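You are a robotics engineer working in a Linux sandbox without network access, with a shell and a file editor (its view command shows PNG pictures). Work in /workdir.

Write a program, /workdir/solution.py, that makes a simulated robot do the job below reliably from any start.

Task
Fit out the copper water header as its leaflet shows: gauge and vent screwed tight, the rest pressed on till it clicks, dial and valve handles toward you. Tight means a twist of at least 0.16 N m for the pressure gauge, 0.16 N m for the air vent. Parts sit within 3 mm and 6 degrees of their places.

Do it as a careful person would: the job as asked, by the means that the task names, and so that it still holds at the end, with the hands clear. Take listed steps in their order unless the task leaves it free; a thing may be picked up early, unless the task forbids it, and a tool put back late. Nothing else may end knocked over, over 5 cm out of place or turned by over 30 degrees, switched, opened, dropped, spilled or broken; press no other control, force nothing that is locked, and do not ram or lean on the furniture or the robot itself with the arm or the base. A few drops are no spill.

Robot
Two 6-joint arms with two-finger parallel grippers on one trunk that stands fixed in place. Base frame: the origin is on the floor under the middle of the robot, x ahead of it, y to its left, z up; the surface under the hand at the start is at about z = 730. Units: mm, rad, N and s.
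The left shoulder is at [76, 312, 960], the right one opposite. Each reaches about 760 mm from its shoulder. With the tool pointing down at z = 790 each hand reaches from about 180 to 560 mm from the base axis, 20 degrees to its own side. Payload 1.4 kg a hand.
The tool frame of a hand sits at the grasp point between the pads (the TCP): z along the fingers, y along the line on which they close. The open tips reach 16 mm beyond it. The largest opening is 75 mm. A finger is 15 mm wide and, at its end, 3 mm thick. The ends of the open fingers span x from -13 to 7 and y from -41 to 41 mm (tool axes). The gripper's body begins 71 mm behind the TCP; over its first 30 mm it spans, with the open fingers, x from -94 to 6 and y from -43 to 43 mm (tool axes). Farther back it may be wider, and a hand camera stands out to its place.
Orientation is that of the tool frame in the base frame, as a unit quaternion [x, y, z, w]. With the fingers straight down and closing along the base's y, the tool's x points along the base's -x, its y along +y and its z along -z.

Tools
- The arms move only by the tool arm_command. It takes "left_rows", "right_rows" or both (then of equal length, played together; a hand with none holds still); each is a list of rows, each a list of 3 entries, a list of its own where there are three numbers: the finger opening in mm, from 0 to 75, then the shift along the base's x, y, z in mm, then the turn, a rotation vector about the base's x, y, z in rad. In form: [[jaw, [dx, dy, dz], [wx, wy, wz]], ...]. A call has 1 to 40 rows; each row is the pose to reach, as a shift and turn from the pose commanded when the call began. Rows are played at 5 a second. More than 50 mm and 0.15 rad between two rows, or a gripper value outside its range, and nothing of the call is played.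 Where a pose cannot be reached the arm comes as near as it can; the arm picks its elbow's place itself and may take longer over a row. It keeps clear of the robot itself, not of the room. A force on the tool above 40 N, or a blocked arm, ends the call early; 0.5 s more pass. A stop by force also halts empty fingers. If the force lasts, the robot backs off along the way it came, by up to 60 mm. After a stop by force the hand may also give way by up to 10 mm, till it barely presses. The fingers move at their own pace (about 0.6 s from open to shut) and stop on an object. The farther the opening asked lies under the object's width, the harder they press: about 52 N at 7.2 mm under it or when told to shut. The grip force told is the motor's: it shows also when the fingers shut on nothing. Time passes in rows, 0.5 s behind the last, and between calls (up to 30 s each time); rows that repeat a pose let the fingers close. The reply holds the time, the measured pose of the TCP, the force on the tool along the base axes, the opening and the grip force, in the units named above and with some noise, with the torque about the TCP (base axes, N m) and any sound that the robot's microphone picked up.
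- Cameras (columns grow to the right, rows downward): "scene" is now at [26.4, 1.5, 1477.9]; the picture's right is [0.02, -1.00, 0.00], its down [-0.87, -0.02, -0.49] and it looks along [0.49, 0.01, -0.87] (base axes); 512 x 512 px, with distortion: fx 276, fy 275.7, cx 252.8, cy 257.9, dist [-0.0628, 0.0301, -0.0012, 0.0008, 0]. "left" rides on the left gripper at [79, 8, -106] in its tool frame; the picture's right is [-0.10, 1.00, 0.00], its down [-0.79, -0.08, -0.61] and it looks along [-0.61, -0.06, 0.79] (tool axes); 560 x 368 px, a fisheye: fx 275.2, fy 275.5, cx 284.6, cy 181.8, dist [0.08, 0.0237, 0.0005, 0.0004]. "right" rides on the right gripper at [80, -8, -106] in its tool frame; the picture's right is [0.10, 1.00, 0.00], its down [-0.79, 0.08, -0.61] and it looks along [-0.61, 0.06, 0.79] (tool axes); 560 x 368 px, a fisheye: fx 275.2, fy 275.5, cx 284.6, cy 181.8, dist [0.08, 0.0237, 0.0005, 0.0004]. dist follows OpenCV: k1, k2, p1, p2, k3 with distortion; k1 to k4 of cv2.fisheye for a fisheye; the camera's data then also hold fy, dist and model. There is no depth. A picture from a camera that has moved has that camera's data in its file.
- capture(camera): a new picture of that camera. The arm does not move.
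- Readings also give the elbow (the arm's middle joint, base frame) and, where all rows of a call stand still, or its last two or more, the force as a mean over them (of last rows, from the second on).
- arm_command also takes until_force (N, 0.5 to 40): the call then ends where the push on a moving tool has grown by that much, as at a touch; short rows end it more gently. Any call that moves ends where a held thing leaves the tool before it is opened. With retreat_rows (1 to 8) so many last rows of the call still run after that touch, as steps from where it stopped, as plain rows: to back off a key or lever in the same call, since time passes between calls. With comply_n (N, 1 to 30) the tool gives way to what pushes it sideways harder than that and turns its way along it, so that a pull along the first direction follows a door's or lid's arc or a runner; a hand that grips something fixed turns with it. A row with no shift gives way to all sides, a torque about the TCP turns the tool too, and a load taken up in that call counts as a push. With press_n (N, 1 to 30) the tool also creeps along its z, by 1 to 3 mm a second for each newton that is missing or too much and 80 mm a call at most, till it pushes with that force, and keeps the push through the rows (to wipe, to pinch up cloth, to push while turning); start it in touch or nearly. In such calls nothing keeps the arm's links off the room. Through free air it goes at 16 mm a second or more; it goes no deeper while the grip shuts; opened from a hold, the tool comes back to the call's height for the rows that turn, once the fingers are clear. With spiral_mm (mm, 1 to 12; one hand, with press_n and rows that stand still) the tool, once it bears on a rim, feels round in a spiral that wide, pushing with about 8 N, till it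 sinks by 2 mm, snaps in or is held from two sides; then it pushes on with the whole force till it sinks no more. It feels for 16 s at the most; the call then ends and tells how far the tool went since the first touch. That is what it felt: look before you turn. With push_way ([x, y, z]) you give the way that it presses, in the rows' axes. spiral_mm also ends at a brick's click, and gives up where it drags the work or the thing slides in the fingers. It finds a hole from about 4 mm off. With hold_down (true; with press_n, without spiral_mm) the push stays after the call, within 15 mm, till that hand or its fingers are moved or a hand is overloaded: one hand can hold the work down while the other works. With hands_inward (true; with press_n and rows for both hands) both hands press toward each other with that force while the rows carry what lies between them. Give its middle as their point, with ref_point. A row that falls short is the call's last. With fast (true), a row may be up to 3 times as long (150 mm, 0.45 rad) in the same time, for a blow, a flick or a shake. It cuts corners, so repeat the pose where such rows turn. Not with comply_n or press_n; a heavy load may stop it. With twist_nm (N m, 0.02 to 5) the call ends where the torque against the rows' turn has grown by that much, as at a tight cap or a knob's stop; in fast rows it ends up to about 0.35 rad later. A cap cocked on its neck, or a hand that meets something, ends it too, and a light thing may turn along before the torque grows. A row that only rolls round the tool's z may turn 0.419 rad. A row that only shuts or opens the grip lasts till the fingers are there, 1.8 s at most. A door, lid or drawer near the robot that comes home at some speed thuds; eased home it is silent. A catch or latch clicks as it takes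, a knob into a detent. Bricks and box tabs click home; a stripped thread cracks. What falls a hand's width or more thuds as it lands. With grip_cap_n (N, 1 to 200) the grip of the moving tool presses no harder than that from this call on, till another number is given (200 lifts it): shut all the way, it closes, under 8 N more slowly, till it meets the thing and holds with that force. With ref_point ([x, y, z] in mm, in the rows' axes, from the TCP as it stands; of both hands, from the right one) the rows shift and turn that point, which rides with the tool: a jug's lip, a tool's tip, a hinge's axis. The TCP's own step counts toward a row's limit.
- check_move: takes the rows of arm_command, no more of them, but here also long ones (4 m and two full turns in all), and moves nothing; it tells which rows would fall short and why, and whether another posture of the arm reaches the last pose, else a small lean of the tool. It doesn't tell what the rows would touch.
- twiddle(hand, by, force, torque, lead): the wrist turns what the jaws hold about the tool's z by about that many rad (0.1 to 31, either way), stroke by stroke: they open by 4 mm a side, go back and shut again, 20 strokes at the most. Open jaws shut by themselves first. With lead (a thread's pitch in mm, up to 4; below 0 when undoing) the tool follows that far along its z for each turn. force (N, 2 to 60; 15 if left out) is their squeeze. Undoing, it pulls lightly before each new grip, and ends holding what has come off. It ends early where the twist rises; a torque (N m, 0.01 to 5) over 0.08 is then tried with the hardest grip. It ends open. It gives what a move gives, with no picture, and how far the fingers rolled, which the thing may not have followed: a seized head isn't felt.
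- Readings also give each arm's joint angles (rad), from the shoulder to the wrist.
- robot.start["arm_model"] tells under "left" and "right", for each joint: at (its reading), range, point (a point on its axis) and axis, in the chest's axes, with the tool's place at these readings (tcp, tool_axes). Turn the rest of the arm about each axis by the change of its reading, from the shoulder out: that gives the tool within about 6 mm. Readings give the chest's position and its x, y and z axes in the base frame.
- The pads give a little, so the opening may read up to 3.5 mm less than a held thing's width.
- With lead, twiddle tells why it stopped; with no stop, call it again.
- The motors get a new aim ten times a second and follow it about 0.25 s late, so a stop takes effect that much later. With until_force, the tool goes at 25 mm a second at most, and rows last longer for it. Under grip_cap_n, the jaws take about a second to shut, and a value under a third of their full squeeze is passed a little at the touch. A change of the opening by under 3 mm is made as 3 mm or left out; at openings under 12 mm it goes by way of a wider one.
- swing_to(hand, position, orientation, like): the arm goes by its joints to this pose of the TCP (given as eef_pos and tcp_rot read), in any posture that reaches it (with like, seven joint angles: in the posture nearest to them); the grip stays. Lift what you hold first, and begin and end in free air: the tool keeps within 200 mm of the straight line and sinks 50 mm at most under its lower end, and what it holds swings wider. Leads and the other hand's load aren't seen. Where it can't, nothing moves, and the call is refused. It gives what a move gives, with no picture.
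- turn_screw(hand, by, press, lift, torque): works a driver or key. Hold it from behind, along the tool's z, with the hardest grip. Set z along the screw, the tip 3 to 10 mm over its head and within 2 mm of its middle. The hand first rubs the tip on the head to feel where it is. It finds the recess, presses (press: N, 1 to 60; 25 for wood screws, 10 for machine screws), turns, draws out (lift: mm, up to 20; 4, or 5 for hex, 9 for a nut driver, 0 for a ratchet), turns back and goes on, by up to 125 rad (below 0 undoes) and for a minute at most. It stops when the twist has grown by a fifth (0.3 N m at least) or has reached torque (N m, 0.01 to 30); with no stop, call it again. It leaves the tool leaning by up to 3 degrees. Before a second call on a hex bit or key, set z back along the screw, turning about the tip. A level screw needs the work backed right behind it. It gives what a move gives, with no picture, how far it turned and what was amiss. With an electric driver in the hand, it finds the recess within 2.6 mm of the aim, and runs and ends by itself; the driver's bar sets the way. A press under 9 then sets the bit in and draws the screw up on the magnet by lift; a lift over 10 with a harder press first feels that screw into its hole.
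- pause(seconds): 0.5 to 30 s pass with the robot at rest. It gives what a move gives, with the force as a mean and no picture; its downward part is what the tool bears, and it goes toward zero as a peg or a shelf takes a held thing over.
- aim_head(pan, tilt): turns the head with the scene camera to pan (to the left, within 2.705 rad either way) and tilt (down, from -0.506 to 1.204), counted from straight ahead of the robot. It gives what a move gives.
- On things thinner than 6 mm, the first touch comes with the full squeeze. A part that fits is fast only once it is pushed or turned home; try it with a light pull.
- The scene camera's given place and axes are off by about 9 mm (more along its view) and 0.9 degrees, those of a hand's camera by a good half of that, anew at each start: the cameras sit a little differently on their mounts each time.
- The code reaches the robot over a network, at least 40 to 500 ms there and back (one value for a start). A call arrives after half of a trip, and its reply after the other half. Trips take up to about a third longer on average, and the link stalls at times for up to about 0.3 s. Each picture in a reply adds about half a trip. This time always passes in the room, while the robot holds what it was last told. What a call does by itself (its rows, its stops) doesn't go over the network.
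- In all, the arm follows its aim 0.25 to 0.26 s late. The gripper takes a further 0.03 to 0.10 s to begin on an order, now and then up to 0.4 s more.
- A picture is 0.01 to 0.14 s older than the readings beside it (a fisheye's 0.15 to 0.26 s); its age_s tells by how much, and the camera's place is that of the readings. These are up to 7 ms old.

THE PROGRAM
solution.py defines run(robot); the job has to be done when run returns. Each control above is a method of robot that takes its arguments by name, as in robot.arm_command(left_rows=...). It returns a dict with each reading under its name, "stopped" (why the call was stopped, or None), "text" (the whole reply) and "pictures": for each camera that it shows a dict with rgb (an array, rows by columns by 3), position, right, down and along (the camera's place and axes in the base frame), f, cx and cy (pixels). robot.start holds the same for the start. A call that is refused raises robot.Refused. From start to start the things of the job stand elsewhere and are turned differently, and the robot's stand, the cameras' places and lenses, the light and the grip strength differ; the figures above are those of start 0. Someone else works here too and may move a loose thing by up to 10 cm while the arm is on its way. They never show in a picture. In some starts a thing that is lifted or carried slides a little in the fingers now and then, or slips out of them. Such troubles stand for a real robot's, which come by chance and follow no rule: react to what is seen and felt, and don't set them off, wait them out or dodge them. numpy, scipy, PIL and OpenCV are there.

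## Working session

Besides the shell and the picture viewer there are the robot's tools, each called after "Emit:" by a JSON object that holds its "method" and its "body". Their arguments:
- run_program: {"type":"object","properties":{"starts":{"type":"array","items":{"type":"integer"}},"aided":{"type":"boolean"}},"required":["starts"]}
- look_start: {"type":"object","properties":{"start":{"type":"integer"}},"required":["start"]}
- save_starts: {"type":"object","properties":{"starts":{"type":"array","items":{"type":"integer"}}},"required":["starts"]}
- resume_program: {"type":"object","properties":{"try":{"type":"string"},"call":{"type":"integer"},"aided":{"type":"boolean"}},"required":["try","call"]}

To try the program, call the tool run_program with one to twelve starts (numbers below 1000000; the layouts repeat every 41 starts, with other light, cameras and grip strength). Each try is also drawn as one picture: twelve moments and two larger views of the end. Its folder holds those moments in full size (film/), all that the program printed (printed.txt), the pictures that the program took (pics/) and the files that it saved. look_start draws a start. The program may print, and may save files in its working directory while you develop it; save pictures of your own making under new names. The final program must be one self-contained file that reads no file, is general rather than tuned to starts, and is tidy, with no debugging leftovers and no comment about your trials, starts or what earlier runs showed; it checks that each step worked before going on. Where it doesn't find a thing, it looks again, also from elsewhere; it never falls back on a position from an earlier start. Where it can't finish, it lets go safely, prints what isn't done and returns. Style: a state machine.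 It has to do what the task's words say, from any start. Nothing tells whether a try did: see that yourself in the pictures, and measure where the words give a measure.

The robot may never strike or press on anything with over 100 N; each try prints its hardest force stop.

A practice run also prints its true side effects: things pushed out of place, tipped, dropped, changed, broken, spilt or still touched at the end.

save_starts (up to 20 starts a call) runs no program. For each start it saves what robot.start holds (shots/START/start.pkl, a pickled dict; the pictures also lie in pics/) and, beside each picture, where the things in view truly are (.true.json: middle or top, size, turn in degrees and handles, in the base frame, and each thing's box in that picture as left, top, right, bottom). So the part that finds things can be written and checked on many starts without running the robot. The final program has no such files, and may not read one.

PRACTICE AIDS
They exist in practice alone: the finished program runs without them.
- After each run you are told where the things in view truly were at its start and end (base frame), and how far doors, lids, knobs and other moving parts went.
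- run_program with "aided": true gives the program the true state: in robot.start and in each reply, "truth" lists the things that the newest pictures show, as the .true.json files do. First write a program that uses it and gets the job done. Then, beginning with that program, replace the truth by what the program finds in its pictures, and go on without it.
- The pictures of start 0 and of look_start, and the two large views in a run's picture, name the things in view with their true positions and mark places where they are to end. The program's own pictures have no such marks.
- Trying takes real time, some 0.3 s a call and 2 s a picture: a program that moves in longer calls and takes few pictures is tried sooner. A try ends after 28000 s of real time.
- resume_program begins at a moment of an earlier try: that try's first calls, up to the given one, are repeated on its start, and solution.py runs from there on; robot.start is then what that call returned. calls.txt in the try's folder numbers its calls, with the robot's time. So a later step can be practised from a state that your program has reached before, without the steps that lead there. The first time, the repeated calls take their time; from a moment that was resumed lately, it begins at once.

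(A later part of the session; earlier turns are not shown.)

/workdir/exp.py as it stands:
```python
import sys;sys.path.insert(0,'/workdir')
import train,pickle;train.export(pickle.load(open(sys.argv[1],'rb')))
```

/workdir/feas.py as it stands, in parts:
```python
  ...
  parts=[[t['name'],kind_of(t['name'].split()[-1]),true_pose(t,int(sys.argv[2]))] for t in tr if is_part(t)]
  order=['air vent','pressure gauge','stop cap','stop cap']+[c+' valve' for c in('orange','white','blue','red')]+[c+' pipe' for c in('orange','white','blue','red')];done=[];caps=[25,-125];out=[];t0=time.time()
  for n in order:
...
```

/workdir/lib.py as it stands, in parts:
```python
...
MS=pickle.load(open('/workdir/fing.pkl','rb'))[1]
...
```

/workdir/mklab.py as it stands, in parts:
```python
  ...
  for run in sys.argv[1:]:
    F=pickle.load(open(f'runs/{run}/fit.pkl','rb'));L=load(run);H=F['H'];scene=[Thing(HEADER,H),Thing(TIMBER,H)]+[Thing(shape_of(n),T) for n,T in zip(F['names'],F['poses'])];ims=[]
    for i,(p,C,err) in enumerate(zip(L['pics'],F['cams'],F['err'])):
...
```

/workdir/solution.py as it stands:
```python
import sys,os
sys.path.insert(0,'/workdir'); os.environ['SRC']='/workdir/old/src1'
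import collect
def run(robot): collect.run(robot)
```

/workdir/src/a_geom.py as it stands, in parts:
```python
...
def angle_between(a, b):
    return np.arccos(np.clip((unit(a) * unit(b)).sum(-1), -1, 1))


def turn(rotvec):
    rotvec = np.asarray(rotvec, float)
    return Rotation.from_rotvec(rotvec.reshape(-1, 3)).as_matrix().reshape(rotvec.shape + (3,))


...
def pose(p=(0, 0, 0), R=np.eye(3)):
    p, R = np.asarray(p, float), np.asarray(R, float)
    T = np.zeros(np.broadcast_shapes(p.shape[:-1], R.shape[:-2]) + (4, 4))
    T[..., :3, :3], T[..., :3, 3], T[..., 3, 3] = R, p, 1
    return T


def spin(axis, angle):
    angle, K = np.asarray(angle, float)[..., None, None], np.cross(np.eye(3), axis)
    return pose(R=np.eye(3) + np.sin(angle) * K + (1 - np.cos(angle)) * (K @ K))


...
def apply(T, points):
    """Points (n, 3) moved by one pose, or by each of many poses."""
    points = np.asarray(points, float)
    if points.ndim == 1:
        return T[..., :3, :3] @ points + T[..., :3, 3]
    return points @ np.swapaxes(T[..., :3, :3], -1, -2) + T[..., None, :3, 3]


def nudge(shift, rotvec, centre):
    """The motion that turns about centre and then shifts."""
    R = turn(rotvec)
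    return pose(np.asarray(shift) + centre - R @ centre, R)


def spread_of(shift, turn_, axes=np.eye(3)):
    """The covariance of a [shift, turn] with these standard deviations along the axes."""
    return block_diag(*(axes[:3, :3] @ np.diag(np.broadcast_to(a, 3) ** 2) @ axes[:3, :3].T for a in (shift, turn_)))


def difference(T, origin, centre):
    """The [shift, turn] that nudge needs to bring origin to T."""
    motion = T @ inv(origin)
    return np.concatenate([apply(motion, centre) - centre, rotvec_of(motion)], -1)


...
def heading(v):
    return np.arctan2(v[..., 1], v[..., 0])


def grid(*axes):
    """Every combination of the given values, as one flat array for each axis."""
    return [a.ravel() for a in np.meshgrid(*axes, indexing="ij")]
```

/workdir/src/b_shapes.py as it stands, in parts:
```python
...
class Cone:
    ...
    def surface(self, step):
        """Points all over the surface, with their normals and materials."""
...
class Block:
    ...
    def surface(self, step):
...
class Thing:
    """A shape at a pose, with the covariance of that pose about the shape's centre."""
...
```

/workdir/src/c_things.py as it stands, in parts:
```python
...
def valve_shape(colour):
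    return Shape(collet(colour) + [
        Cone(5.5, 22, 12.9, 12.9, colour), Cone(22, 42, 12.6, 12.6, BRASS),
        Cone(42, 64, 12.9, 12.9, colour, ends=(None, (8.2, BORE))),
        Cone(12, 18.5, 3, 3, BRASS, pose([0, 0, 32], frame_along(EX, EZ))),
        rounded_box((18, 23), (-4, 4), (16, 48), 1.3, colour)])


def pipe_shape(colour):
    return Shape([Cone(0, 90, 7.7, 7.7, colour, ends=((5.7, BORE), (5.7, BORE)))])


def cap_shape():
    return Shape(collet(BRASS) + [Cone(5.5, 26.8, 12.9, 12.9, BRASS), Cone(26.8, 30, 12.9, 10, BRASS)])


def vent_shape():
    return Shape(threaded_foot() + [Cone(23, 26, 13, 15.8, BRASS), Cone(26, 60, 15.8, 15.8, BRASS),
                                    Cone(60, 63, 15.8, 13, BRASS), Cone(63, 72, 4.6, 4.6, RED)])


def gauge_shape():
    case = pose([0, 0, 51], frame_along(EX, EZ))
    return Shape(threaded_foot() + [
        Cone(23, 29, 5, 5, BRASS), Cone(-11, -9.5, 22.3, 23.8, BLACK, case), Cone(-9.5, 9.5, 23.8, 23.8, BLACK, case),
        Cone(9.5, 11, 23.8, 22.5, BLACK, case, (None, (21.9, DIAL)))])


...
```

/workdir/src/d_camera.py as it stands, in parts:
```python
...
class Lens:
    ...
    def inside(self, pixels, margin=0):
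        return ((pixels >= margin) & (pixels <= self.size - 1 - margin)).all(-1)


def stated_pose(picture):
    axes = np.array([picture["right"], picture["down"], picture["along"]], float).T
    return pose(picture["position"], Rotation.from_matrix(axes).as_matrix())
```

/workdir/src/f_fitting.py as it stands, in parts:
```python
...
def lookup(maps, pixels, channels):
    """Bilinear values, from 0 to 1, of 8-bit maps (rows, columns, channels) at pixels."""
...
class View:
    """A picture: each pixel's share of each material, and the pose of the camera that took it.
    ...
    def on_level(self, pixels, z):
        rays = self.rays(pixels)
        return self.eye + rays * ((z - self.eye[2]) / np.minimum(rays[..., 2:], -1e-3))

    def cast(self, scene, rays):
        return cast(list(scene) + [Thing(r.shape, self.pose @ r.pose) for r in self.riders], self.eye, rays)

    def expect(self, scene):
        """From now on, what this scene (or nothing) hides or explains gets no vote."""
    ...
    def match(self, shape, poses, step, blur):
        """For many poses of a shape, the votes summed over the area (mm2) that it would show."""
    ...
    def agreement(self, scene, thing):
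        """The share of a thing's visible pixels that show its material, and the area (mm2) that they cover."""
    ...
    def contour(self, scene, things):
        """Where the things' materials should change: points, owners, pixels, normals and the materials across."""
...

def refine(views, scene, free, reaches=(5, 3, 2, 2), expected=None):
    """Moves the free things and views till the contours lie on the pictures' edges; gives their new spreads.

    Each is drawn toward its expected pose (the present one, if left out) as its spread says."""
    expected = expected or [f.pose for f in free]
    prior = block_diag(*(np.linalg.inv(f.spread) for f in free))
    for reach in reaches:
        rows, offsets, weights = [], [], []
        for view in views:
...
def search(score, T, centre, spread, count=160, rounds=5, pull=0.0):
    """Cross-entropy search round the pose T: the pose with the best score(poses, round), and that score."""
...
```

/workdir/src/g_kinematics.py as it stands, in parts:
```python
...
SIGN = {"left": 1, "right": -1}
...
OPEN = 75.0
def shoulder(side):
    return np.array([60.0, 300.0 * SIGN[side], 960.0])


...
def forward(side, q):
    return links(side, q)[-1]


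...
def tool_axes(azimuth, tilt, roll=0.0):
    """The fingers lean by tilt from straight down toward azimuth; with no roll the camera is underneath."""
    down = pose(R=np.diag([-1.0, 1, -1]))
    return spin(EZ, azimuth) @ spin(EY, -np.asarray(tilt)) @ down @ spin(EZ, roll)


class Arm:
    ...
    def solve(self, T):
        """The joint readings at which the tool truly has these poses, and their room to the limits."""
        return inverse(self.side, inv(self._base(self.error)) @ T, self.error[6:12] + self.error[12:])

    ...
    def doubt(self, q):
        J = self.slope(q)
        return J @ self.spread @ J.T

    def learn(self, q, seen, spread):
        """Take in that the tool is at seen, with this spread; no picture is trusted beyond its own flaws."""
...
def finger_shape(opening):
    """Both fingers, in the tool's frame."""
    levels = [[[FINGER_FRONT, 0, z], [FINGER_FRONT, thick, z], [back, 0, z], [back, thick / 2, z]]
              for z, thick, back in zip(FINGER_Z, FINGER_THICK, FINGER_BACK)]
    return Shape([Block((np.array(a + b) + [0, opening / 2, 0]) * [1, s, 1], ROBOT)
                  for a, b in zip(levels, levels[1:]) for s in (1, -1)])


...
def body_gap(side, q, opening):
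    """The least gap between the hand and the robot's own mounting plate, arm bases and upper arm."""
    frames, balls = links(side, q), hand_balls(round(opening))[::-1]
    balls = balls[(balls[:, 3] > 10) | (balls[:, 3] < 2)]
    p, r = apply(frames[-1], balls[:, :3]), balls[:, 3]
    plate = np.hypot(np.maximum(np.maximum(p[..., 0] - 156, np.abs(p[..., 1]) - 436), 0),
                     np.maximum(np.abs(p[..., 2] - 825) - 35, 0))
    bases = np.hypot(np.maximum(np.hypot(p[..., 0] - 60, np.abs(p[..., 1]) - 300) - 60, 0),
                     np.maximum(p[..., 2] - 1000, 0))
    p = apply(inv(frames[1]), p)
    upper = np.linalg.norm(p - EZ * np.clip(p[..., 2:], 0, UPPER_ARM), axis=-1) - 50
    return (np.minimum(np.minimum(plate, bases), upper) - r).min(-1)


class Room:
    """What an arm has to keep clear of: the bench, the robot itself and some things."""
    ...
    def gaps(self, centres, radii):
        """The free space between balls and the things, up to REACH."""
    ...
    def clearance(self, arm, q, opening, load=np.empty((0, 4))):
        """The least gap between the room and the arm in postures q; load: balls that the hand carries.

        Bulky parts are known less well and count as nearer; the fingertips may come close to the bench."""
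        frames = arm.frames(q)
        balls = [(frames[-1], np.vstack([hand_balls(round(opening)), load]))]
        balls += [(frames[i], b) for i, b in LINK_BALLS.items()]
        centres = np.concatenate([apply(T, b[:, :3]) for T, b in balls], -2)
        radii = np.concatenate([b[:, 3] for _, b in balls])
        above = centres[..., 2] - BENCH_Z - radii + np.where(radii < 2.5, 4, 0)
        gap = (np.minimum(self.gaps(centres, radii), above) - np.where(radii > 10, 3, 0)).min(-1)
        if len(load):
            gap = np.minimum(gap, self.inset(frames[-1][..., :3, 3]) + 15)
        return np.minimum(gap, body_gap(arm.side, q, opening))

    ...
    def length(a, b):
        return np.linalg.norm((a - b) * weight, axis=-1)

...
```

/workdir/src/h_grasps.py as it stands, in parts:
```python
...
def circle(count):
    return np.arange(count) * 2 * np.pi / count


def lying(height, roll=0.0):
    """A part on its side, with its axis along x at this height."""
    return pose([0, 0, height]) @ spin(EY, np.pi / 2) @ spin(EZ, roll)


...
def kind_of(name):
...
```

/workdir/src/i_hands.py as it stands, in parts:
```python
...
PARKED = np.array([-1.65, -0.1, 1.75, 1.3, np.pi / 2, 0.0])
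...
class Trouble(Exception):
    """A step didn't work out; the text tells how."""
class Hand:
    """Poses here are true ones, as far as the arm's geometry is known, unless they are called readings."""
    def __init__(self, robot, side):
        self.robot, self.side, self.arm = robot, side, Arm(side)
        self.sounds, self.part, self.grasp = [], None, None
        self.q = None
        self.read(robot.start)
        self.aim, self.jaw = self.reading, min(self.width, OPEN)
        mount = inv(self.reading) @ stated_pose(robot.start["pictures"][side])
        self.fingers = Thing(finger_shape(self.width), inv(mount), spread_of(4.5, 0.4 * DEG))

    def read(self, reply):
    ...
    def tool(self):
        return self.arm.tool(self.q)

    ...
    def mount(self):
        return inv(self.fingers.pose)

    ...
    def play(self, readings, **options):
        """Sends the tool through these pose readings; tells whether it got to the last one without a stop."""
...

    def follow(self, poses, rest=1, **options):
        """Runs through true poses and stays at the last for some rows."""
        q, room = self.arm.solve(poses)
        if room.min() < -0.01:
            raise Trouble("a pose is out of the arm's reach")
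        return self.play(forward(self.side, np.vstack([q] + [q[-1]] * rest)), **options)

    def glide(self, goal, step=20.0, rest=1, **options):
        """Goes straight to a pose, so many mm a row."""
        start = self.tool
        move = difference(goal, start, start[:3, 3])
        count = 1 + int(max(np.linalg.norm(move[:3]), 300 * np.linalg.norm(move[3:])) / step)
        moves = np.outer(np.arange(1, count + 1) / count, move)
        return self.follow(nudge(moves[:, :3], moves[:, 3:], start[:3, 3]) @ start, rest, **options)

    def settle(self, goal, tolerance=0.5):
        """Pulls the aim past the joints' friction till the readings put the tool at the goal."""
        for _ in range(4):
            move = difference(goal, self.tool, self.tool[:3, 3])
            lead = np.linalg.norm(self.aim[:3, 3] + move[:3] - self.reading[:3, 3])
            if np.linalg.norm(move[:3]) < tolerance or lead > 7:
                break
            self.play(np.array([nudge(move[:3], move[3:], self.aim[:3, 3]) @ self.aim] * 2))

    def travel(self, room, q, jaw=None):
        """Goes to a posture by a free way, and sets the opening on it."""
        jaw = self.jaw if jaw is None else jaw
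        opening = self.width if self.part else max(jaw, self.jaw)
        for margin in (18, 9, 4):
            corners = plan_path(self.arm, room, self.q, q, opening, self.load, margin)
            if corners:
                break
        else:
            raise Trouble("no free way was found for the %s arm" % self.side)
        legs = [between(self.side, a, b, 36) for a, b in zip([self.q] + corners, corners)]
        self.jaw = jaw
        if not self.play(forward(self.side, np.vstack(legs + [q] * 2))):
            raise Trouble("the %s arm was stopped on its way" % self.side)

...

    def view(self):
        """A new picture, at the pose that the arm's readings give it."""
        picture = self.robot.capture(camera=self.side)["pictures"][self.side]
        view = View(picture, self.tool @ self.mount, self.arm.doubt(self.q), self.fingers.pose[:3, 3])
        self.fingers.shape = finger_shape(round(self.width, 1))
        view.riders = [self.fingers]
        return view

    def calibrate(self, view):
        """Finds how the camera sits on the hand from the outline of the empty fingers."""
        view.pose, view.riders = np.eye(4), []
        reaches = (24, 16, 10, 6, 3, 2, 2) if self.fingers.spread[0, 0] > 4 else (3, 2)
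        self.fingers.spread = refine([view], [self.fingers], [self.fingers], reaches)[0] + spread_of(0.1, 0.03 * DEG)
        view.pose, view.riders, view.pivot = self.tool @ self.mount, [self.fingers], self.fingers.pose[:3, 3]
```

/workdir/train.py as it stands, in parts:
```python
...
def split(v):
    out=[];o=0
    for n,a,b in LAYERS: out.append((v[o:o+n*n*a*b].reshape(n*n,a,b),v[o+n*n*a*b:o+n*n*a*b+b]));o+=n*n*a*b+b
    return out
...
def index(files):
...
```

```bash
cd /workdir; cat > src/j_workplace.py <<'E'
# --------------------------------------------------------------------------
# The workplace: what is known of it, and the looks that keep this up to date.
# --------------------------------------------------------------------------

COLOURS = {"red": RED, "blue": BLUE, "white": WHITE, "orange": ORANGE}
VALVE_Y = {"orange": -75, "white": -25, "blue": 75, "red": 125}
RACK_HOLES = pose([[x, 285, 6] for x in (-95, -45, 5, 55)])
FIRM = spread_of(0.01, 1e-4)


class Part(Thing):
    """A part of the kit, the materials that give it away, and its place on the header.

    It has no pose while it isn't known where it is."""

    def __init__(self, name, shape, keys, y, z, base=None):
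        super().__init__(shape, None)
        self.name, self.kind, self.keys, self.base = name, kind_of(name.split()[-1]), keys, base
        self.place = pose([0, y, z]) @ spin(EZ, np.pi)
        self.fitted = False


def kit():
    """The parts in the order of the leaflet's steps."""
    valves = [Part(c + " valve", valve_shape(COLOURS[c]), [COLOURS[c]], y, 60) for c, y in VALVE_Y.items()]
    pipes = [Part(c + " pipe", pipe_shape(COLOURS[c]), [COLOURS[c]], y, 103, valve)
             for (c, y), valve in zip(VALVE_Y.items(), valves)]
    return [Part("air vent", vent_shape(), [BRASS], -190, 55),
            Part("pressure gauge", gauge_shape(), [BLACK, DIAL], 190, 55),
            Part("outer stop cap", cap_shape(), [BRASS], -125, 60),
            Part("inner stop cap", cap_shape(), [BRASS], 25, 60)] + valves + pipes


def support(view, scene, thing):
    """The share of a thing's visible contour that lies on an edge of the picture, and that contour's length."""
    _, _, pixels, normals, labels = view.contour(scene, [thing])
    offset, sure = view.edges(pixels, normals, labels, 2)
    clear = (labels[:, 1] == labels[:, 2]) & (labels[:, 3] == labels[:, 4]) & (labels != ROBOT).all(1)
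    clear &= lookup(view.shares, pixels, ROBOT) < 0.2
    return (np.minimum(2 * sure, 1) * (np.abs(offset) < 1.5))[clear].sum() / (clear.sum() + 1), clear.sum()


class Workplace:
    """The header is the anchor: once found it stays put, and the arms' errors take up the rest."""

    def __init__(self, robot):
        self.robot = robot
        self.hands = {side: Hand(robot, side) for side in SIGN}
        self.parts, self.fixed = kit(), [Thing(PLATE, np.eye(4))]
        self.header = self.leaflet = None

    def scene(self, without=None):
        held = [hand.part for hand in self.hands.values()]
        return self.fixed + [p for p in self.parts if p.pose is not None and p is not without and p not in held]

    def room(self, without=None):
        if self.header is None:
            return Room(self.fixed)
        return Room(self.scene(without)[1:] + [Thing(OTHER_KIT, self.header.pose)], self.header.pose)

    def take(self, side):
        """A hand to work with, once the other one is out of its way."""
        for hand in self.hands.values():
            if hand.side != side and np.abs(hand.q - PARKED).max() > 0.1:
                hand.travel(self.room(), PARKED)
        return self.hands[side]

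    # ---- the fixed things

    def head_view(self, pan, tilt=0.95):
        self.robot.aim_head(pan=float(pan), tilt=tilt)
        picture = self.robot.capture(camera="scene")["pictures"]["scene"]
        return View(picture, stated_pose(picture), spread_of(6, 0.6 * DEG))

    def spot_header(self, view):
        """The header as a head picture shows it, or None."""
        copper = (view.shares[..., COPPER] > 128).astype(np.uint8)
        count, blobs = cv2.connectedComponents(cv2.dilate(copper, np.ones((7, 7))))
        sizes = np.bincount(blobs[copper > 0], minlength=count)
        for blob in [b for b in np.argsort(-sizes)[:3] if sizes[b] > 150]:
            points = view.on_level(np.argwhere((blobs == blob) & (copper > 0))[:, ::-1], BENCH_Z + 45)[:, :2]
            middle = points.mean(0)
            across = np.linalg.eigh(np.cov(points.T))[1][:, 0]
            T = pose([*middle, BENCH_Z]) @ spin(EZ, heading(across * np.sign(across @ middle)))
            T = search(lambda poses, k: view.match(HEADER, poses, 7, 8 / (k + 1)), T, T[:3, 3],
                       spread_of([10, 30, 0.01], [1e-4, 1e-4, 2 * DEG], T))[0]
            header = Thing(HEADER, T, spread_of([20, 20, 0.01], [1e-4, 1e-4, 3 * DEG]))
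            refine([view], [header], [header, view], (3, 2, 2))
            share, area = view.agreement([header], header)
            if share > 0.6 and area > 9000:
                return header
        return None

    def anchor(self, header, view):
        """Settles the header and its surroundings; the leaflet stands somewhere behind it."""
        header.spread = FIRM
        x, y, yaw = grid(np.arange(100, 300, 15), np.arange(-280, 260, 15), np.arange(-20, 21, 5) * DEG)
        poses = header.pose @ pose(np.stack([x, y, 0 * x], 1)) @ spin(EZ, yaw)
        sheet = Thing(LEAFLET, poses[view.match(LEAFLET, poses, 24, 10).argmax()])
        sheet.spread = spread_of([12, 12, 0.01], [1e-4, 1e-4, 4 * DEG])
        refine([view], [header, sheet], [sheet], (8, 5, 3, 2))
        self.header, self.leaflet, sheet.spread = header, sheet, None
        self.fixed += [header, Thing(TIMBER, header.pose), sheet]

    # ---- looks with a hand's camera

    def look(self, hand, target=None):
        """Takes a picture and corrects the arm, the held part and the loose parts in sight by it."""
        view = hand.view()
        scene = self.scene()
        distance = {p: np.linalg.norm(p.centre - view.eye) for p in scene if p in self.parts
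                    and view.lens.inside(view.pixels(p.centre), -30)}
        expected = view.pose
        if np.sqrt(np.trace(view.spread[3:, 3:])) > 1.2 * DEG:
            def score(poses, k):
                return sum(view.match(t.shape, expected @ inv(poses) @ t.pose, 8, 9 / (k + 1))
                           for t in [self.header, *distance])
            view.pose = search(score, expected, view.centre, 1.5 * view.spread, 200, 7, 8)[0]
        loose = sorted((p for p in distance if not p.fitted), key=lambda p: (p is not target, distance[p]))[:4]
        if target in loose:
            target.spread = target.spread + spread_of([2, 2, 0.5], 2 * DEG)
        spreads = refine([view], scene, [view] + loose, (7, 4, 3, 2, 2), [expected] + [p.pose for p in loose])
        hand.arm.learn(hand.q, view.pose @ inv(hand.mount), spreads[0])
        for part, spread in zip(loose, spreads[1:]):
            part.spread = spread + spread_of(0.5, 0.5 * DEG)
        return view

    def vantage(self, hand, room, target, distance, used):
        """The cost and the posture of the best look at a point; eyes used before are shunned."""
        arm, ahead = hand.arm, heading(target - shoulder(hand.side))
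        azimuth, tilt, roll, aim, far = grid(ahead + np.arange(-3, 4) * 0.35, np.arange(-30, 41, 10) * DEG,
                                             [-1.2, -0.6, 0, 0.6, 1.2], np.array([16, 28]) * DEG, [0.85, 1, 1.25])
        T = tool_axes(azimuth, tilt, roll)
        ray = (T[:, :3, :3] @ np.stack([-np.sin(aim), 0 * aim, np.cos(aim)], 1)[..., None])[..., 0]
        eye = target - ray * (far * distance)[:, None]
        T[:, :3, 3] = eye - T[:, :3, :3] @ hand.mount[:3, 3]
        q, ok = arm.solve(T)
        cost = 2 * angle_between(ray, -EZ) ** 2 + 3 * np.abs(far - 1) + 0.5 * np.abs(roll) + 0.02 / np.abs(ok)
        cost += 0.3 * np.abs(azimuth - ahead) + 0.3 * np.abs(q - hand.q).max(1)
        cost += sum(3 * np.exp(-(angle_between(eye - target, e - target) / 0.4) ** 2) for e in used)
        k = np.flatnonzero((ok > 0.05) & (T[:, 2, 3] > BENCH_Z + 100))
        k = k[np.argsort(cost[k])[:200]]
        k = k[room.clearance(arm, q[k], OPEN) > 22] if len(k) else k
        for i in k[:30]:
            if cast(self.fixed, eye[i], ray[i:i + 1])[0][0] > far[i] * distance - 30:
                return cost[i], q[i]
        return np.inf, None

    def look_at(self, target, distance=290.0, used=(), sides=tuple(SIGN)):
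        """A look at a point with whichever hand can do it best, or None."""
        room = self.room()
        options = {side: self.vantage(self.hands[side], room, target, distance, used) for side in sides}
        side = min(sides, key=lambda s: options[s][0])
        if options[side][1] is None:
            return None
        hand = self.take(side)
        hand.travel(room, options[side][1], OPEN)
        return self.look(hand)

    # ---- finding loose parts

    def clues(self, part, views, near, radius):
        """A few points near which the pictures show the part's materials."""
        x, y = np.arange(BENCH_LOW[0] - 12, 270, 6.0), np.arange(BENCH_LOW[1] - 12, 380, 6.0)
        found = []
        for height in (15, 45):
            points = apply(self.header.pose, np.stack(grid(x, y, [height]), 1))
            total, weight = np.zeros(len(points)), 1.0
            for view in views:
                local = apply(inv(view.pose), points)
                votes = [view.votes(local, key, 7) for key in part.keys]
                _, seen, far = votes[0]
                closeness = np.minimum(300 / far, 1.5) * seen
                total, weight = total + closeness * sum(np.maximum(v[0] + 0.3, 0) for v in votes), weight + closeness
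            total = (total / weight * (near is None or np.linalg.norm(points - near, axis=1) < radius))
            peaks = total == cv2.dilate(total.reshape(len(x), len(y)), np.ones((7, 7))).ravel()
            found += [(total[i] * (1 if height < 20 else 0.8), points[i]) for i in np.flatnonzero(peaks & (total > 0.05))]
        clues = []
        for _, point in sorted(found, key=lambda f: -f[0]):
            if all(np.linalg.norm((point - c)[:2]) > 30 for c in clues):
                clues.append(point)
        return clues[:5]

    def guesses(self, part, clue, odd):
        """Groups of poses to try near a clue: the part's usual rests, or any odd way of lying."""
        shape, kind = part.shape, part.kind
        if odd:
            groups = np.split(pose(R=Rotation.random(480, 1).as_matrix()), 4)
        else:
            groups = [spin(EZ, circle(20)[half]) @ rest for rest in kind.rests for half in (slice(10), slice(10, 20))]
            groups = groups[1:] if len(kind.twins) > 1 and kind.rests[0][2, 2] > 0.9 else groups
        shifts = pose(np.stack(grid(*[np.arange(-2, 3) * (11 if odd else 9)] * 2, [0]), 1) + [*clue[:2], BENCH_Z])
        for i, T in enumerate(groups):
            lowest = apply(T, shape.surface(5)[0])[..., 2].min(1)
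            T = pose(-apply(T, shape.centre) * [1, 1, 0] + np.outer((14 * (i == 3) - lowest) * odd, EZ)) @ T
            yield (shifts[:, None] @ T).reshape(-1, 4, 4)

    def polish(self, part, views, room, T, spread):
        """The part fitted to the pictures from a first guess, and its score."""
        shape, scene = part.shape, self.scene(part)
        points = shape.surface(7)[0]

        def score(poses, k):
            p = apply(poses, points)
            gap = np.minimum(room.gaps(p, 0.0), p[..., 2] - BENCH_Z).min(1)
            votes = sum(v.match(shape, poses, 5 if k < 3 else 3.5, 4 / (k + 1)) for v in views)
            return votes / len(views) - 25 * np.maximum(np.abs(gap - 0.5) - 2, 0)

        thing = Thing(shape, search(score, T, apply(T, shape.centre), spread, 70, 5, 2)[0], spread)
        thing.spread = refine(views, scene + [thing], [thing], (3, 2, 2))[0] + spread_of(1, 1.5 * DEG)
        return score(thing.pose[None], 6)[0], thing

    def find(self, part, views, near=None, radius=170.0):
        """Looks for a part in some pictures, anywhere or near a point, and tells whether it is there."""
        part.pose = None
        scene, room, options = self.scene(), self.room(), []
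        flat, loose = spread_of([4, 4, 0.4], np.array([1, 1, 8]) * DEG), spread_of(4, 12 * DEG)
        for view in views:
            view.expect(scene)
        for clue in self.clues(part, views, near, radius):
            seeing = [v for v in views if v.votes(apply(inv(v.pose), clue[None]), 0, 7)[1][0]
                      and v.lens.inside(v.pixels(clue), 15) and lookup(v.shares, v.pixels(clue), ROBOT) < 0.5]
            seeing = sorted(seeing, key=lambda v: np.linalg.norm(v.eye - clue))[:3]

            def best_of(groups, count):
                scores = [sum(v.match(part.shape, poses, 8, 4) for v in seeing) for poses in groups]
                ranked = sorted(zip(scores, groups), key=lambda pair: -pair[0].max())
                return [poses[s.argmax()] for s, poses in ranked[:count] if s.max() > 0]

            def quality(thing):
                edges = np.array([support(v, scene + [thing], thing) for v in seeing])
                faces = np.array([v.agreement(scene + [thing], thing) for v in seeing])
                return min(edges.prod(1).sum() / (edges[:, 1].sum() + 10), faces.prod(1).sum() / (faces[:, 1].sum() + 50))

            if not seeing:
                continue
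            groups = list(self.guesses(part, clue, False))
            if part.kind.name == "pipe":
                groups.append(self.header.pose @ RACK_HOLES)
            fits = [self.polish(part, seeing, room, T, flat) for T in best_of(groups, 4)]
            if not fits:
                continue
            value, thing = max(fits, key=lambda fit: fit[0])
            starts = [thing.pose]
            if quality(thing) < 0.8:
                starts += best_of(list(self.guesses(part, clue, True)), 3)
            fits = [self.polish(part, seeing, room, T, loose) for T in starts]
            value, thing = max(fits + [(1.04 * value, thing)], key=lambda fit: fit[0])
            options.append((quality(thing), thing))
            if options[-1][0] > 0.75:
                break
        for view in views:
            view.expect(None)
        good, thing = max(options, key=lambda option: option[0], default=(0, None))
        part.quality = good
        if good > 0.5:
            part.pose, part.spread = thing.pose, thing.spread
        return good > 0.5
E
python - <<'E'
import re
p='/workdir/src/i_hands.py'; s=open(p).read()
a=s.index('    def view(self):')
s=s[:a]+'''    def view(self):
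        """A new picture at the pose that the readings give it; the fingers and their load are fitted first."""
        view = View(self.robot.capture(camera=self.side)["pictures"][self.side], np.eye(4))
        fingers = self.fingers
        fingers.shape = finger_shape(round(self.width, 1))
        riders = [fingers]
        if self.part:
            riders.append(self.fit_load(view))
        elif self.width > 55 and fingers.spread[0, 0] > 0.02:
            reaches = (24, 16, 10, 6, 3, 2, 2) if fingers.spread[0, 0] > 4 else (3, 2)
            fingers.spread = refine([view], riders, riders, reaches)[0] + spread_of(0.1, 0.03 * DEG)
        view.pose, view.spread = self.tool @ self.mount, self.arm.doubt(self.q)
        view.riders, view.pivot = riders, fingers.pose[:3, 3]
        return view

    def fit_load(self, view):
        """Finds how the held part sits in the fingers; it may have slid along the pads or swung between them."""
        shape, fingers = self.part.shape, self.fingers
        expected = fingers.pose @ inv(self.grasp)
        load = Thing(shape, expected)
        slide, lever = spread_of([3, 0.4, 3], np.array([1.5, 6, 1.5]) * DEG, fingers.pose), np.eye(6)
        lever[:3, 3:] = np.cross(load.centre - fingers.pose[:3, 3], np.eye(3))
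        load.spread = lever @ slide @ lever.T
        for reach in (1, 6):
            refine([view], [fingers, load], [load], (6, 4, 2, 2), [expected])
            self.sure = support(view, [fingers, load], load)[0]
            if self.sure > 0.75 or reach > 1:
                break
            view.expect([fingers])
            load.spread = 4 * load.spread
            load.pose = search(lambda poses, k: view.match(shape, poses, 3, 4 / (k + 1)), expected, load.centre,
                               load.spread, 200, 7, 3)[0]
            view.expect(None)
        self.grasp = inv(load.pose) @ fingers.pose
        return load
'''
open(p,'w').write(s)
p='/workdir/src/j_workplace.py'; s=open(p).read()
a=s.index('def support(');b=s.index('class Workplace')
sup=s[a:b]; s=s[:a]+s[b:]; open(p,'w').write(s)
p='/workdir/src/f_fitting.py'; s=open(p).read()
s=s.replace('def refine(views',sup+'def refine(views'); open(p,'w').write(s)
p='/workdir/src/g_kinematics.py'; s=open(p).read()
s=s.replace('''        above = centres[..., 2] - BENCH_Z - radii + np.where(radii < 2.5, 4, 0)
''','''        above = centres[..., 2] - BENCH_Z - radii
        above = above + 4 * ((radii < 2.5) & (above > 1.5))
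''')
s=s.replace('''        if len(load):
            gap =''','''        if len(load) and self.bench is not None:
            gap =''')
s=s.replace('''    bases = np.hypot(np.maximum(np.hypot(p[..., 0] - 60, np.abs(p[..., 1]) - 300) - 60, 0),
                     np.maximum(p[..., 2] - 1000, 0))''','''    bases = np.hypot(np.maximum(np.hypot(p[..., 0] - 60, np.abs(p[..., 1]) - 300) - 60, 0),
                     np.maximum(p[..., 2] - 1000, 0) * (p[..., 1] * SIGN[side] > 0))''')
open(p,'w').write(s)
E
cat > t/off.py <<'E'
"""offline test of the perception on collect runs"""
from lib import *
class Fake:
    def __init__(s,st): s.start=pickle.load(open(f'/workdir/shots/{st}/start.pkl','rb'))
    def capture(s,camera): return {'pictures':{camera:s.p}}
    def aim_head(s,**k): pass
def main(run):
    st=int(run.split('start')[1]);L=load(run);F=pickle.load(open(f'runs/{run}/fit.pkl','rb'));R=Fake(st);W=Workplace(R);H=F['H'];t0=time.time()
    for p in L['pics']:
        if p['cam']=='scene':
            R.p=p;v=W.head_view(0);h=W.spot_header(v)
            if h: break
    W.anchor(h,v);D=H@inv(h.pose)
    print(run,'header err',difference(h.pose,H,H[:3,3])*[1,1,1,57,57,57],'leaf',difference(D@W.leaflet.pose,F['leaf'],F['leaf'][:3,3])*[1,1,1,57,57,57],'%.1fs'%(time.time()-t0))
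    V=[v];errs=[]
    for p,C in zip(L['pics'],F['cams']):
        if p['cam']=='scene': continue
        hand=W.hands[p['cam']];R.p=p;hand.read(p['state']);t0=time.time();pre=hand.tool;v=W.look(hand);M=MS[hand.side,st];Tt=C@inv(M)
        def e(T): d=difference(D@T,Tt,Tt[:3,3]);return '%5.1f %4.1f'%(np.linalg.norm(d[:3]),np.linalg.norm(d[3:])/DEG)
        d=difference(hand.fingers.pose,inv(M),inv(M)[:3,3])
        if VERB: print(hand.side[0],'pre',e(pre),'seen',e(v.pose@inv(hand.mount)),'post',e(hand.tool),'mount',d*[1,1,1,57,57,57],'sup %.2f %d'%support(v,W.scene(),W.header),'z %.0f'%(v.eye[2]-730),'%.1fs'%(time.time()-t0))
        if v.eye[2]>730+230 and len(V)<13: V.append(v)
        errs.append(np.linalg.norm((D@hand.tool-Tt)[:3,3]))
    print(' tool err',np.percentile(errs,[50,90,100]),len(V))
    for part in sorted(W.parts,key=lambda p:['valve','gauge','vent','cap','pipe'].index(p.kind.name)):
        t0=time.time();ok=W.find(part,V);msg=''
        if ok:
            T=D@part.pose;c=[(np.linalg.norm(apply(T,part.kind.middle)-apply(P,part.kind.middle)),angle_between(T[:3,2],P[:3,2])/DEG,angle_between(T[:3,0],P[:3,0])/DEG*(len(part.kind.twins)==1)) for n,P in zip(F['names'],F['poses']) if n in part.name]
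            msg='%.1f mm %.1f %.1f deg'%min(c)
        print('  %-15s q %.2f %s %.1fs'%(part.name,part.quality,msg,time.time()-t0),flush=True)
VERB=int(sys.argv[1])
for r in sys.argv[2:]: main(r)
E
tail -1 train1.txt; ./py t/off.py 1 014_start32
```

```text
10337 0.65 0.4318
014_start32 header err [ 6.23  2.01  0.   -0.   -0.    0.01] leaf [18.89  1.57 -0.53  0.   -0.4  -0.95] 1.7s
l pre   7.3  2.1 seen   5.9  0.8 post   5.9  0.8 mount [ 0.13 -1.6   6.42  0.04  0.11  0.36] sup 0.76 192 z 169 1.2s
l pre   3.2  0.7 seen   3.3  0.6 post   3.3  0.6 mount [ 0.13 -1.6   6.42  0.04  0.11  0.36] sup 0.79 300 z 154 0.9s
l pre   5.6  0.6 seen   4.7  1.0 post   4.7  1.0 mount [ 0.13 -1.6   6.42  0.04  0.11  0.36] sup 0.91 118 z 237 0.5s
l pre   5.0  1.1 seen   4.9  0.3 post   4.9  0.3 mount [ 0.13 -1.6   6.42  0.04  0.11  0.36] sup 0.69 317 z 172 0.5s
l pre   5.8  0.7 seen   6.2  0.4 post   6.2  0.4 mount [ 0.13 -1.6   6.42  0.04  0.11  0.36] sup 0.76 326 z 203 0.6s
l pre   8.8  0.6 seen   6.5  0.9 post   6.3  0.9 mount [ 0.13 -1.6   6.42  0.04  0.11  0.36] sup 0.71 465 z 139 0.6s
l pre   4.0  0.8 seen   5.8  0.6 post   5.8  0.6 mount [ 0.13 -1.6   6.42  0.04  0.11  0.36] sup 0.75 411 z 130 0.6s
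l pre   5.8  0.6 seen   5.8  0.6 post   5.8  0.6 mount [ 0.13 -1.6   6.42  0.04  0.11  0.36] sup 0.00 0 z 260 0.5s
l pre   5.0  0.4 seen   2.7  0.3 post   2.7  0.3 mount [ 0.03  0.01  0.01  0.15  0.1  -0.04] sup 0.82 142 z 222 0.8s
l pre   5.8  0.4 seen   2.5  0.3 post   2.5  0.3 mount [ 0.03  0.01  0.01  0.15  0.1  -0.04] sup 0.80 289 z 155 0.5s
l pre   4.5  0.4 seen   4.5  0.5 post   4.5  0.5 mount [ 0.03  0.01  0.01  0.15  0.1  -0.04] sup 0.68 22 z 127 0.5s
l pre   4.4  1.0 seen   1.6  0.4 post   1.6  0.4 mount [ 0.03  0.01  0.01  0.15  0.1  -0.04] sup 0.57 282 z 98 0.5s
l pre   6.8  0.6 seen   6.8  0.6 post   6.8  0.6 mount [ 0.03  0.01  0.01  0.15  0.1  -0.04] sup 0.00 0 z 165 0.3s
l pre   3.5  0.3 seen   1.4  0.5 post   1.4  0.5 mount [-0.11 -0.02 -0.    0.15  0.28 -0.08] sup 0.80 413 z 183 0.6s
l pre   2.1  0.4 seen   1.2  0.4 post   1.2  0.4 mount [-0.11 -0.02 -0.    0.15  0.28 -0.08] sup 0.75 457 z 166 0.7s
l pre   3.0  0.5 seen   2.8  0.4 post   2.8  0.4 mount [-0.06 -0.11 -0.12  0.17  0.29 -0.11] sup 0.52 198 z 178 0.6s
r pre   9.3  0.6 seen   0.7  0.2 post   0.7  0.2 mount [ 0.07  0.2  -0.16 -0.12  0.07  0.02] sup 0.78 228 z 200 1.1s
r pre   4.7  0.9 seen   1.4  0.2 post   1.4  0.2 mount [ 0.09  0.12 -0.09 -0.14  0.06  0.03] sup 0.72 186 z 152 0.9s
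r pre   1.2  0.3 seen   1.8  0.2 post   1.8  0.2 mount [ 0.09  0.12 -0.09 -0.14  0.06  0.03] sup 0.75 272 z 153 0.6s
r pre   3.4  0.4 seen   0.9  0.2 post   0.9  0.2 mount [ 0.12  0.02 -0.   -0.09  0.08  0.02] sup 0.80 554 z 173 0.6s
r pre   2.0  0.4 seen   0.7  0.3 post   0.7  0.3 mount [ 0.12  0.02 -0.   -0.09  0.08  0.02] sup 0.84 417 z 198 0.6s
r pre   1.8  0.5 seen   0.7  0.2 post   0.7  0.2 mount [ 0.1  -0.08  0.26 -0.1   0.1   0.  ] sup 0.79 128 z 183 0.6s
r pre   1.2  0.4 seen   1.0  0.3 post   1.0  0.3 mount [ 0.1  -0.08  0.26 -0.1   0.1   0.  ] sup 0.75 76 z 193 0.6s
r pre   2.5  0.5 seen   1.0  0.2 post   1.0  0.2 mount [ 0.1  -0.08  0.26 -0.1   0.1   0.  ] sup 0.83 200 z 244 0.7s
r pre   1.8  0.2 seen   0.9  0.2 post   0.9  0.2 mount [ 0.13 -0.03  0.25 -0.13  0.09  0.01] sup 0.84 282 z 295 0.6s
r pre   1.2  0.2 seen   0.5  0.2 post   0.5  0.2 mount [ 0.13 -0.04  0.31 -0.1   0.12 -0.  ] sup 0.73 332 z 174 0.6s
r pre   1.6  0.4 seen   0.4  0.2 post   0.4  0.2 mount [ 0.13 -0.04  0.31 -0.1   0.12 -0.  ] sup 0.57 351 z 69 0.6s
r pre   1.9  0.4 seen   1.1  0.4 post   1.1  0.4 mount [ 0.13 -0.04  0.31 -0.1   0.12 -0.  ] sup 0.88 219 z 208 0.5s
r pre   1.0  0.1 seen   0.9  0.2 post   0.9  0.2 mount [ 0.13 -0.04  0.31 -0.1   0.12 -0.  ] sup 0.77 459 z 189 0.8s
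r pre   2.2  0.4 seen   1.7  0.3 post   1.7  0.3 mount [ 0.13 -0.04  0.31 -0.1   0.12 -0.  ] sup 0.80 235 z 302 0.5s
r pre   1.3  0.5 seen   1.3  0.5 post   1.3  0.5 mount [ 0.13 -0.04  0.31 -0.1   0.12 -0.  ] sup 0.00 0 z 218 0.4s
r pre   0.6  0.1 seen   0.5  0.1 post   0.5  0.1 mount [ 0.11 -0.1   0.38 -0.09  0.14  0.01] sup 0.82 354 z 201 0.6s
 tool err [1.49 5.88 6.78] 6
  orange valve    q 0.00  2.0s
  white valve     q 0.00  1.7s
  blue valve      q 0.46  11.1s
  red valve       q 0.64 1.2 mm 0.8 1.5 deg 8.8s
  pressure gauge  q 0.91 0.8 mm 0.5 0.9 deg 1.9s
  air vent        q 0.51 244.7 mm 95.0 0.0 deg 6.5s
  outer stop cap  q 0.63 2.3 mm 79.2 0.0 deg 7.1s
  inner stop cap  q 0.32  4.4s
  orange pipe     q 0.23  4.9s
  white pipe      q 0.00  1.6s
  blue pipe       q 0.48  7.5s
  red pipe        q 0.63 1.2 mm 0.1 0.0 deg 7.5s
```

```bash
cd /workdir; cat > rec.py <<'E'


# ======== dev only ========
import pickle, os, time, sys, traceback
np.set_printoptions(precision=2, suppress=True, linewidth=170)
def snapshot(W):
    return dict(parts=[{k:v for k,v in p.__dict__.items() if k not in ('shape','kind','base')} for p in W.parts],
                hands={s:dict(arm=(h.arm.error.copy(),h.arm.spread.copy()),fingers=(h.fingers.pose,h.fingers.spread),part=h.part and W.parts.index(h.part),
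                              rest={k:v for k,v in h.__dict__.items() if k not in('robot','arm','fingers','part')}) for s,h in W.hands.items()},
                header=W.header and W.header.pose, leaflet=W.leaflet and W.leaflet.pose)
def restore(W,S):
    for p,d in zip(W.parts,S['parts']): p.__dict__.update(d)
    for s,h in W.hands.items():
        d=S['hands'][s];h.arm.error,h.arm.spread=(a.copy() for a in d['arm']);h.fingers.pose,h.fingers.spread=d['fingers'];h.part=None if d['part'] is None else W.parts[d['part']];h.__dict__.update(d['rest'])
    W.fixed=W.fixed[:1]
    if S['header'] is not None:
        W.header,W.leaflet=Thing(HEADER,S['header'],FIRM),Thing(LEAFLET,S['leaflet']);W.fixed+=[W.header,Thing(TIMBER,S['header']),W.leaflet]
def job_state(J):
    def enc(v):
        if isinstance(v,Part): return ('PART',J.world.parts.index(v))
        if isinstance(v,Hand): return ('HAND',v.side)
        if isinstance(v,list): return [enc(a) for a in v]
        if type(v).__name__=='State': return ('STATE',v.name)
        return v
    return {k:enc(v) for k,v in J.__dict__.items() if k not in('world','views')}
def job_restore(J,d):
    def dec(v):
        if isinstance(v,tuple) and v and isinstance(v[0],str) and v[0] in('PART','HAND','STATE'): return J.world.parts[v[1]] if v[0]=='PART' else J.world.hands[v[1]] if v[0]=='HAND' else State[v[1]]
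        if isinstance(v,list): return [dec(a) for a in v]
        return v
    J.__dict__.update({k:dec(v) for k,v in d.items()})
def read_log(path):
    out=[]
    with open(path,'rb') as f:
        while True:
            try: out.append(pickle.load(f))
            except Exception: return out
class Rec:
    def __init__(s,robot):
        s.r=robot;s.start=robot.start;s.Refused=robot.Refused;s.n=0;s.f=open('rec.pkl','wb');s.W=None;s.last=robot.start;s.t0=time.time();s.truth={};s.pics=0
    def put(s,**k): pickle.dump(dict(n=s.n,**k),s.f);s.f.flush()
    def __getattr__(s,name):
        def call(**k):
            before=snapshot(s.W) if name=='capture' and s.W else None
            r=getattr(s.r,name)(**k);s.n+=1;d=dict(r);d.pop('arm_model',None)
            if name=='capture':
                s.pics+=1;d['pictures']={c:dict(p,rgb=cv2.imencode('.png',p['rgb'])[1]) for c,p in r['pictures'].items()}
                s.truth=r.get('truth')
            else: s.last=r
            s.put(call=name,args=k,reply=d,before=before);return r
        return call
def mark(J,label):
    R=J.world.robot;R.put(mark=label,world=snapshot(J.world),job=job_state(J));print('[%d] %s t=%.0f real=%.0f cpu=%.0f pics=%d'%(R.n,label,R.last.get('time_s',0),time.time()-R.t0,time.process_time(),R.pics),flush=True)
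_look=Workplace.look
def _look_logged(W,hand,*a,**k):
    v=_look(W,hand,*a,**k)
    if isinstance(W.robot,Rec): W.robot.put(view=v.pose,side=hand.side,world=snapshot(W))
    return v
Workplace.look=_look_logged
def begin(robot,resume=None):
    """resume = (run, call) picks up the last mark made at that call"""
    R=Rec(robot)
    if resume:
        L=read_log('/workdir/runs/%s/rec.pkl'%resume[0]);m=[e for e in L if 'mark' in e and e['n']==resume[1]][-1]
        first=L[0]['start'];R.start=first;J=Job(R);restore(J.world,m['world']);job_restore(J,m['job']);R.n=m['n']
    else: J=Job(R)
    R.put(start={k:v for k,v in R.start.items() if k!='arm_model'});R.W=J.world
    return J
def deg(d): return np.concatenate([d[:3],d[3:]/DEG])
E
cat > build.py <<'E'
"""build.py final | build.py dev FILE [RUN CALL]"""
import glob,sys
src='\n\n'.join(open(f).read() for f in sorted(glob.glob('/workdir/src/*.py')))
if sys.argv[1]=='dev':
    src+=open('/workdir/rec.py').read()+'\nRESUME=%r\n'%((sys.argv[3],int(sys.argv[4])) if len(sys.argv)>3 else None,)+open(sys.argv[2]).read()
open('/workdir/solution.py','w').write(src);compile(src,'s','exec');print(len(src.splitlines()),'lines')
E
python - <<'E'
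p='/workdir/src/i_hands.py'; s=open(p).read()
a=s.index('    def follow(');b=s.index('    def travel(')
s=s[:a]+'''    def follow(self, poses, rest=1, **options):
        """Runs through true poses and stays at the last for some rows; the aim keeps its lead over the friction."""
        q, room = self.arm.solve(poses)
        if room.min() < -0.01:
            raise Trouble("a pose is out of the %s arm's reach" % self.side)
        readings = forward(self.side, np.vstack([q] + [q[-1]] * rest))
        lead = difference(self.aim, self.reading, self.reading[:3, 3])
        readings[:, :3, 3] += np.clip(lead[:3], -4, 4)
        readings[:, :3, :3] = turn(np.clip(lead[3:], -0.02, 0.02)) @ readings[:, :3, :3]
        return self.play(readings, **options)

    def glide(self, goal, step=20.0, rest=1, **options):
        """Goes straight to a pose, so many mm a row."""
        start = self.tool
        move = difference(goal, start, start[:3, 3])
        count = 1 + int(max(np.linalg.norm(move[:3]), 300 * np.linalg.norm(move[3:])) / step)
        moves = np.outer(np.arange(1, count + 1) / count, move)
        return self.follow(nudge(moves[:, :3], moves[:, 3:], start[:3, 3]) @ start, rest, **options)

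    def settle(self, goal, tolerance=0.5):
        """Pulls the aim past the joints' friction till the readings put the tool at the goal."""
        for _ in range(4):
            move = difference(goal, self.tool, self.tool[:3, 3])
            lead = np.linalg.norm(self.aim[:3, 3] + move[:3] - self.reading[:3, 3])
            if np.linalg.norm(move[:3]) < tolerance or lead > 7:
                break
            self.play(np.array([nudge(move[:3], move[3:], self.aim[:3, 3]) @ self.aim] * 2))

'''+s[b:]
open(p,'w').write(s)
E
cat > src/k_job.py <<'E'
# --------------------------------------------------------------------------
# The job
# --------------------------------------------------------------------------

class Job:
    def __init__(self, robot):
        self.world = Workplace(robot)
        self.views, self.part, self.hand = [], None, None

    def orient(self):
        """Parks the arms and finds the header with the head's camera."""
        world = self.world
        for hand in sorted(world.hands.values(), key=lambda h: h.q[0]):
            hand.travel(world.room(), PARKED, OPEN)
        ahead = world.robot.start["head pan, tilt"][0]
        for pan in ahead + np.array([0, 0.6, -0.6, 1.2, -1.2]):
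            view = world.head_view(pan)
            header = world.spot_header(view)
            if header and abs(heading(header.centre) - pan) > 0.2:
                view = world.head_view(heading(header.centre))
                header = world.spot_header(view)
            if header:
                world.anchor(header, view)
                self.views = [view]
                return

    def survey(self):
        world = self.world
        for side, y in (("left", 1), ("right", -1)):
            for x, far in ((0, 60), (-140, 90), (-140, 270), (90, 270), (110, 90)):
                view = world.look_at(apply(world.header.pose, [x, y * far, 15]), sides=(side,) if x == 0 else tuple(SIGN))
                self.views += [view] if view else []
        for part in sorted(world.parts, key=lambda p: ["valve", "gauge", "vent", "cap", "pipe"].index(p.kind.name)):
            if part.pose is None:
                world.find(part, self.views)
E
cat > t/x1.py <<'E'
def run(robot):
    J=begin(robot,RESUME);J.orient();mark(J,'oriented');J.survey();mark(J,'surveyed')
    print([(p.name,round(float(p.quality),2)) for p in J.world.parts])
E
tail -1 train1.txt; ./py build.py dev t/x1.py
```

```text
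11676 0.75 0.3955
2109 lines
```

```bash
cd /workdir; for i in $(seq 56); do pgrep -f train.py >/dev/null || break; sleep 10; done; tail -3 train1.txt
```

```text
13166 0.85 0.3667
13978 0.90 0.3542
14882 0.95 0.3354
```

```bash
cd /workdir; for i in $(seq 30); do pgrep -f "python train.py" >/dev/null || break; sleep 5; done; tail -3 train1.txt; ls -la net1.pkl; pgrep -fa train.py
```

```text
13166 0.85 0.3667
13978 0.90 0.3542
14882 0.95 0.3354
-rw-r--r-- 1 agent agent 212965 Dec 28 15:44 net1.pkl
```

```bash
cd /workdir; ./py exp.py net1.pkl; ./py build.py dev t/x1.py; ./py t/off.py 0 014_start32
```

```text
2107 lines
014_start32 header err [ 5.39  1.84  0.   -0.01 -0.   -0.4 ] leaf [ 0.9  -0.87 -0.53  0.   -0.4  -1.53] 1.0s
 tool err [1.51 5.31 6.17] 6
  orange valve    q 0.00  1.4s
  white valve     q 0.65 0.6 mm 0.8 4.4 deg 3.8s
  blue valve      q 0.48  7.0s
  red valve       q 0.71 1.2 mm 0.7 2.8 deg 5.8s
  pressure gauge  q 0.85 1.1 mm 0.6 0.7 deg 1.4s
  air vent        q 0.36  3.8s
  outer stop cap  q 0.85 0.5 mm 0.1 0.0 deg 0.9s
  inner stop cap  q 0.56 1.2 mm 0.7 0.0 deg 3.5s
  orange pipe     q 0.42  2.6s
  white pipe      q 0.45  3.8s
  blue pipe       q 0.68 2.9 mm 0.2 0.0 deg 5.4s
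  red pipe        q 0.66 0.8 mm 0.2 0.0 deg 5.4s
```

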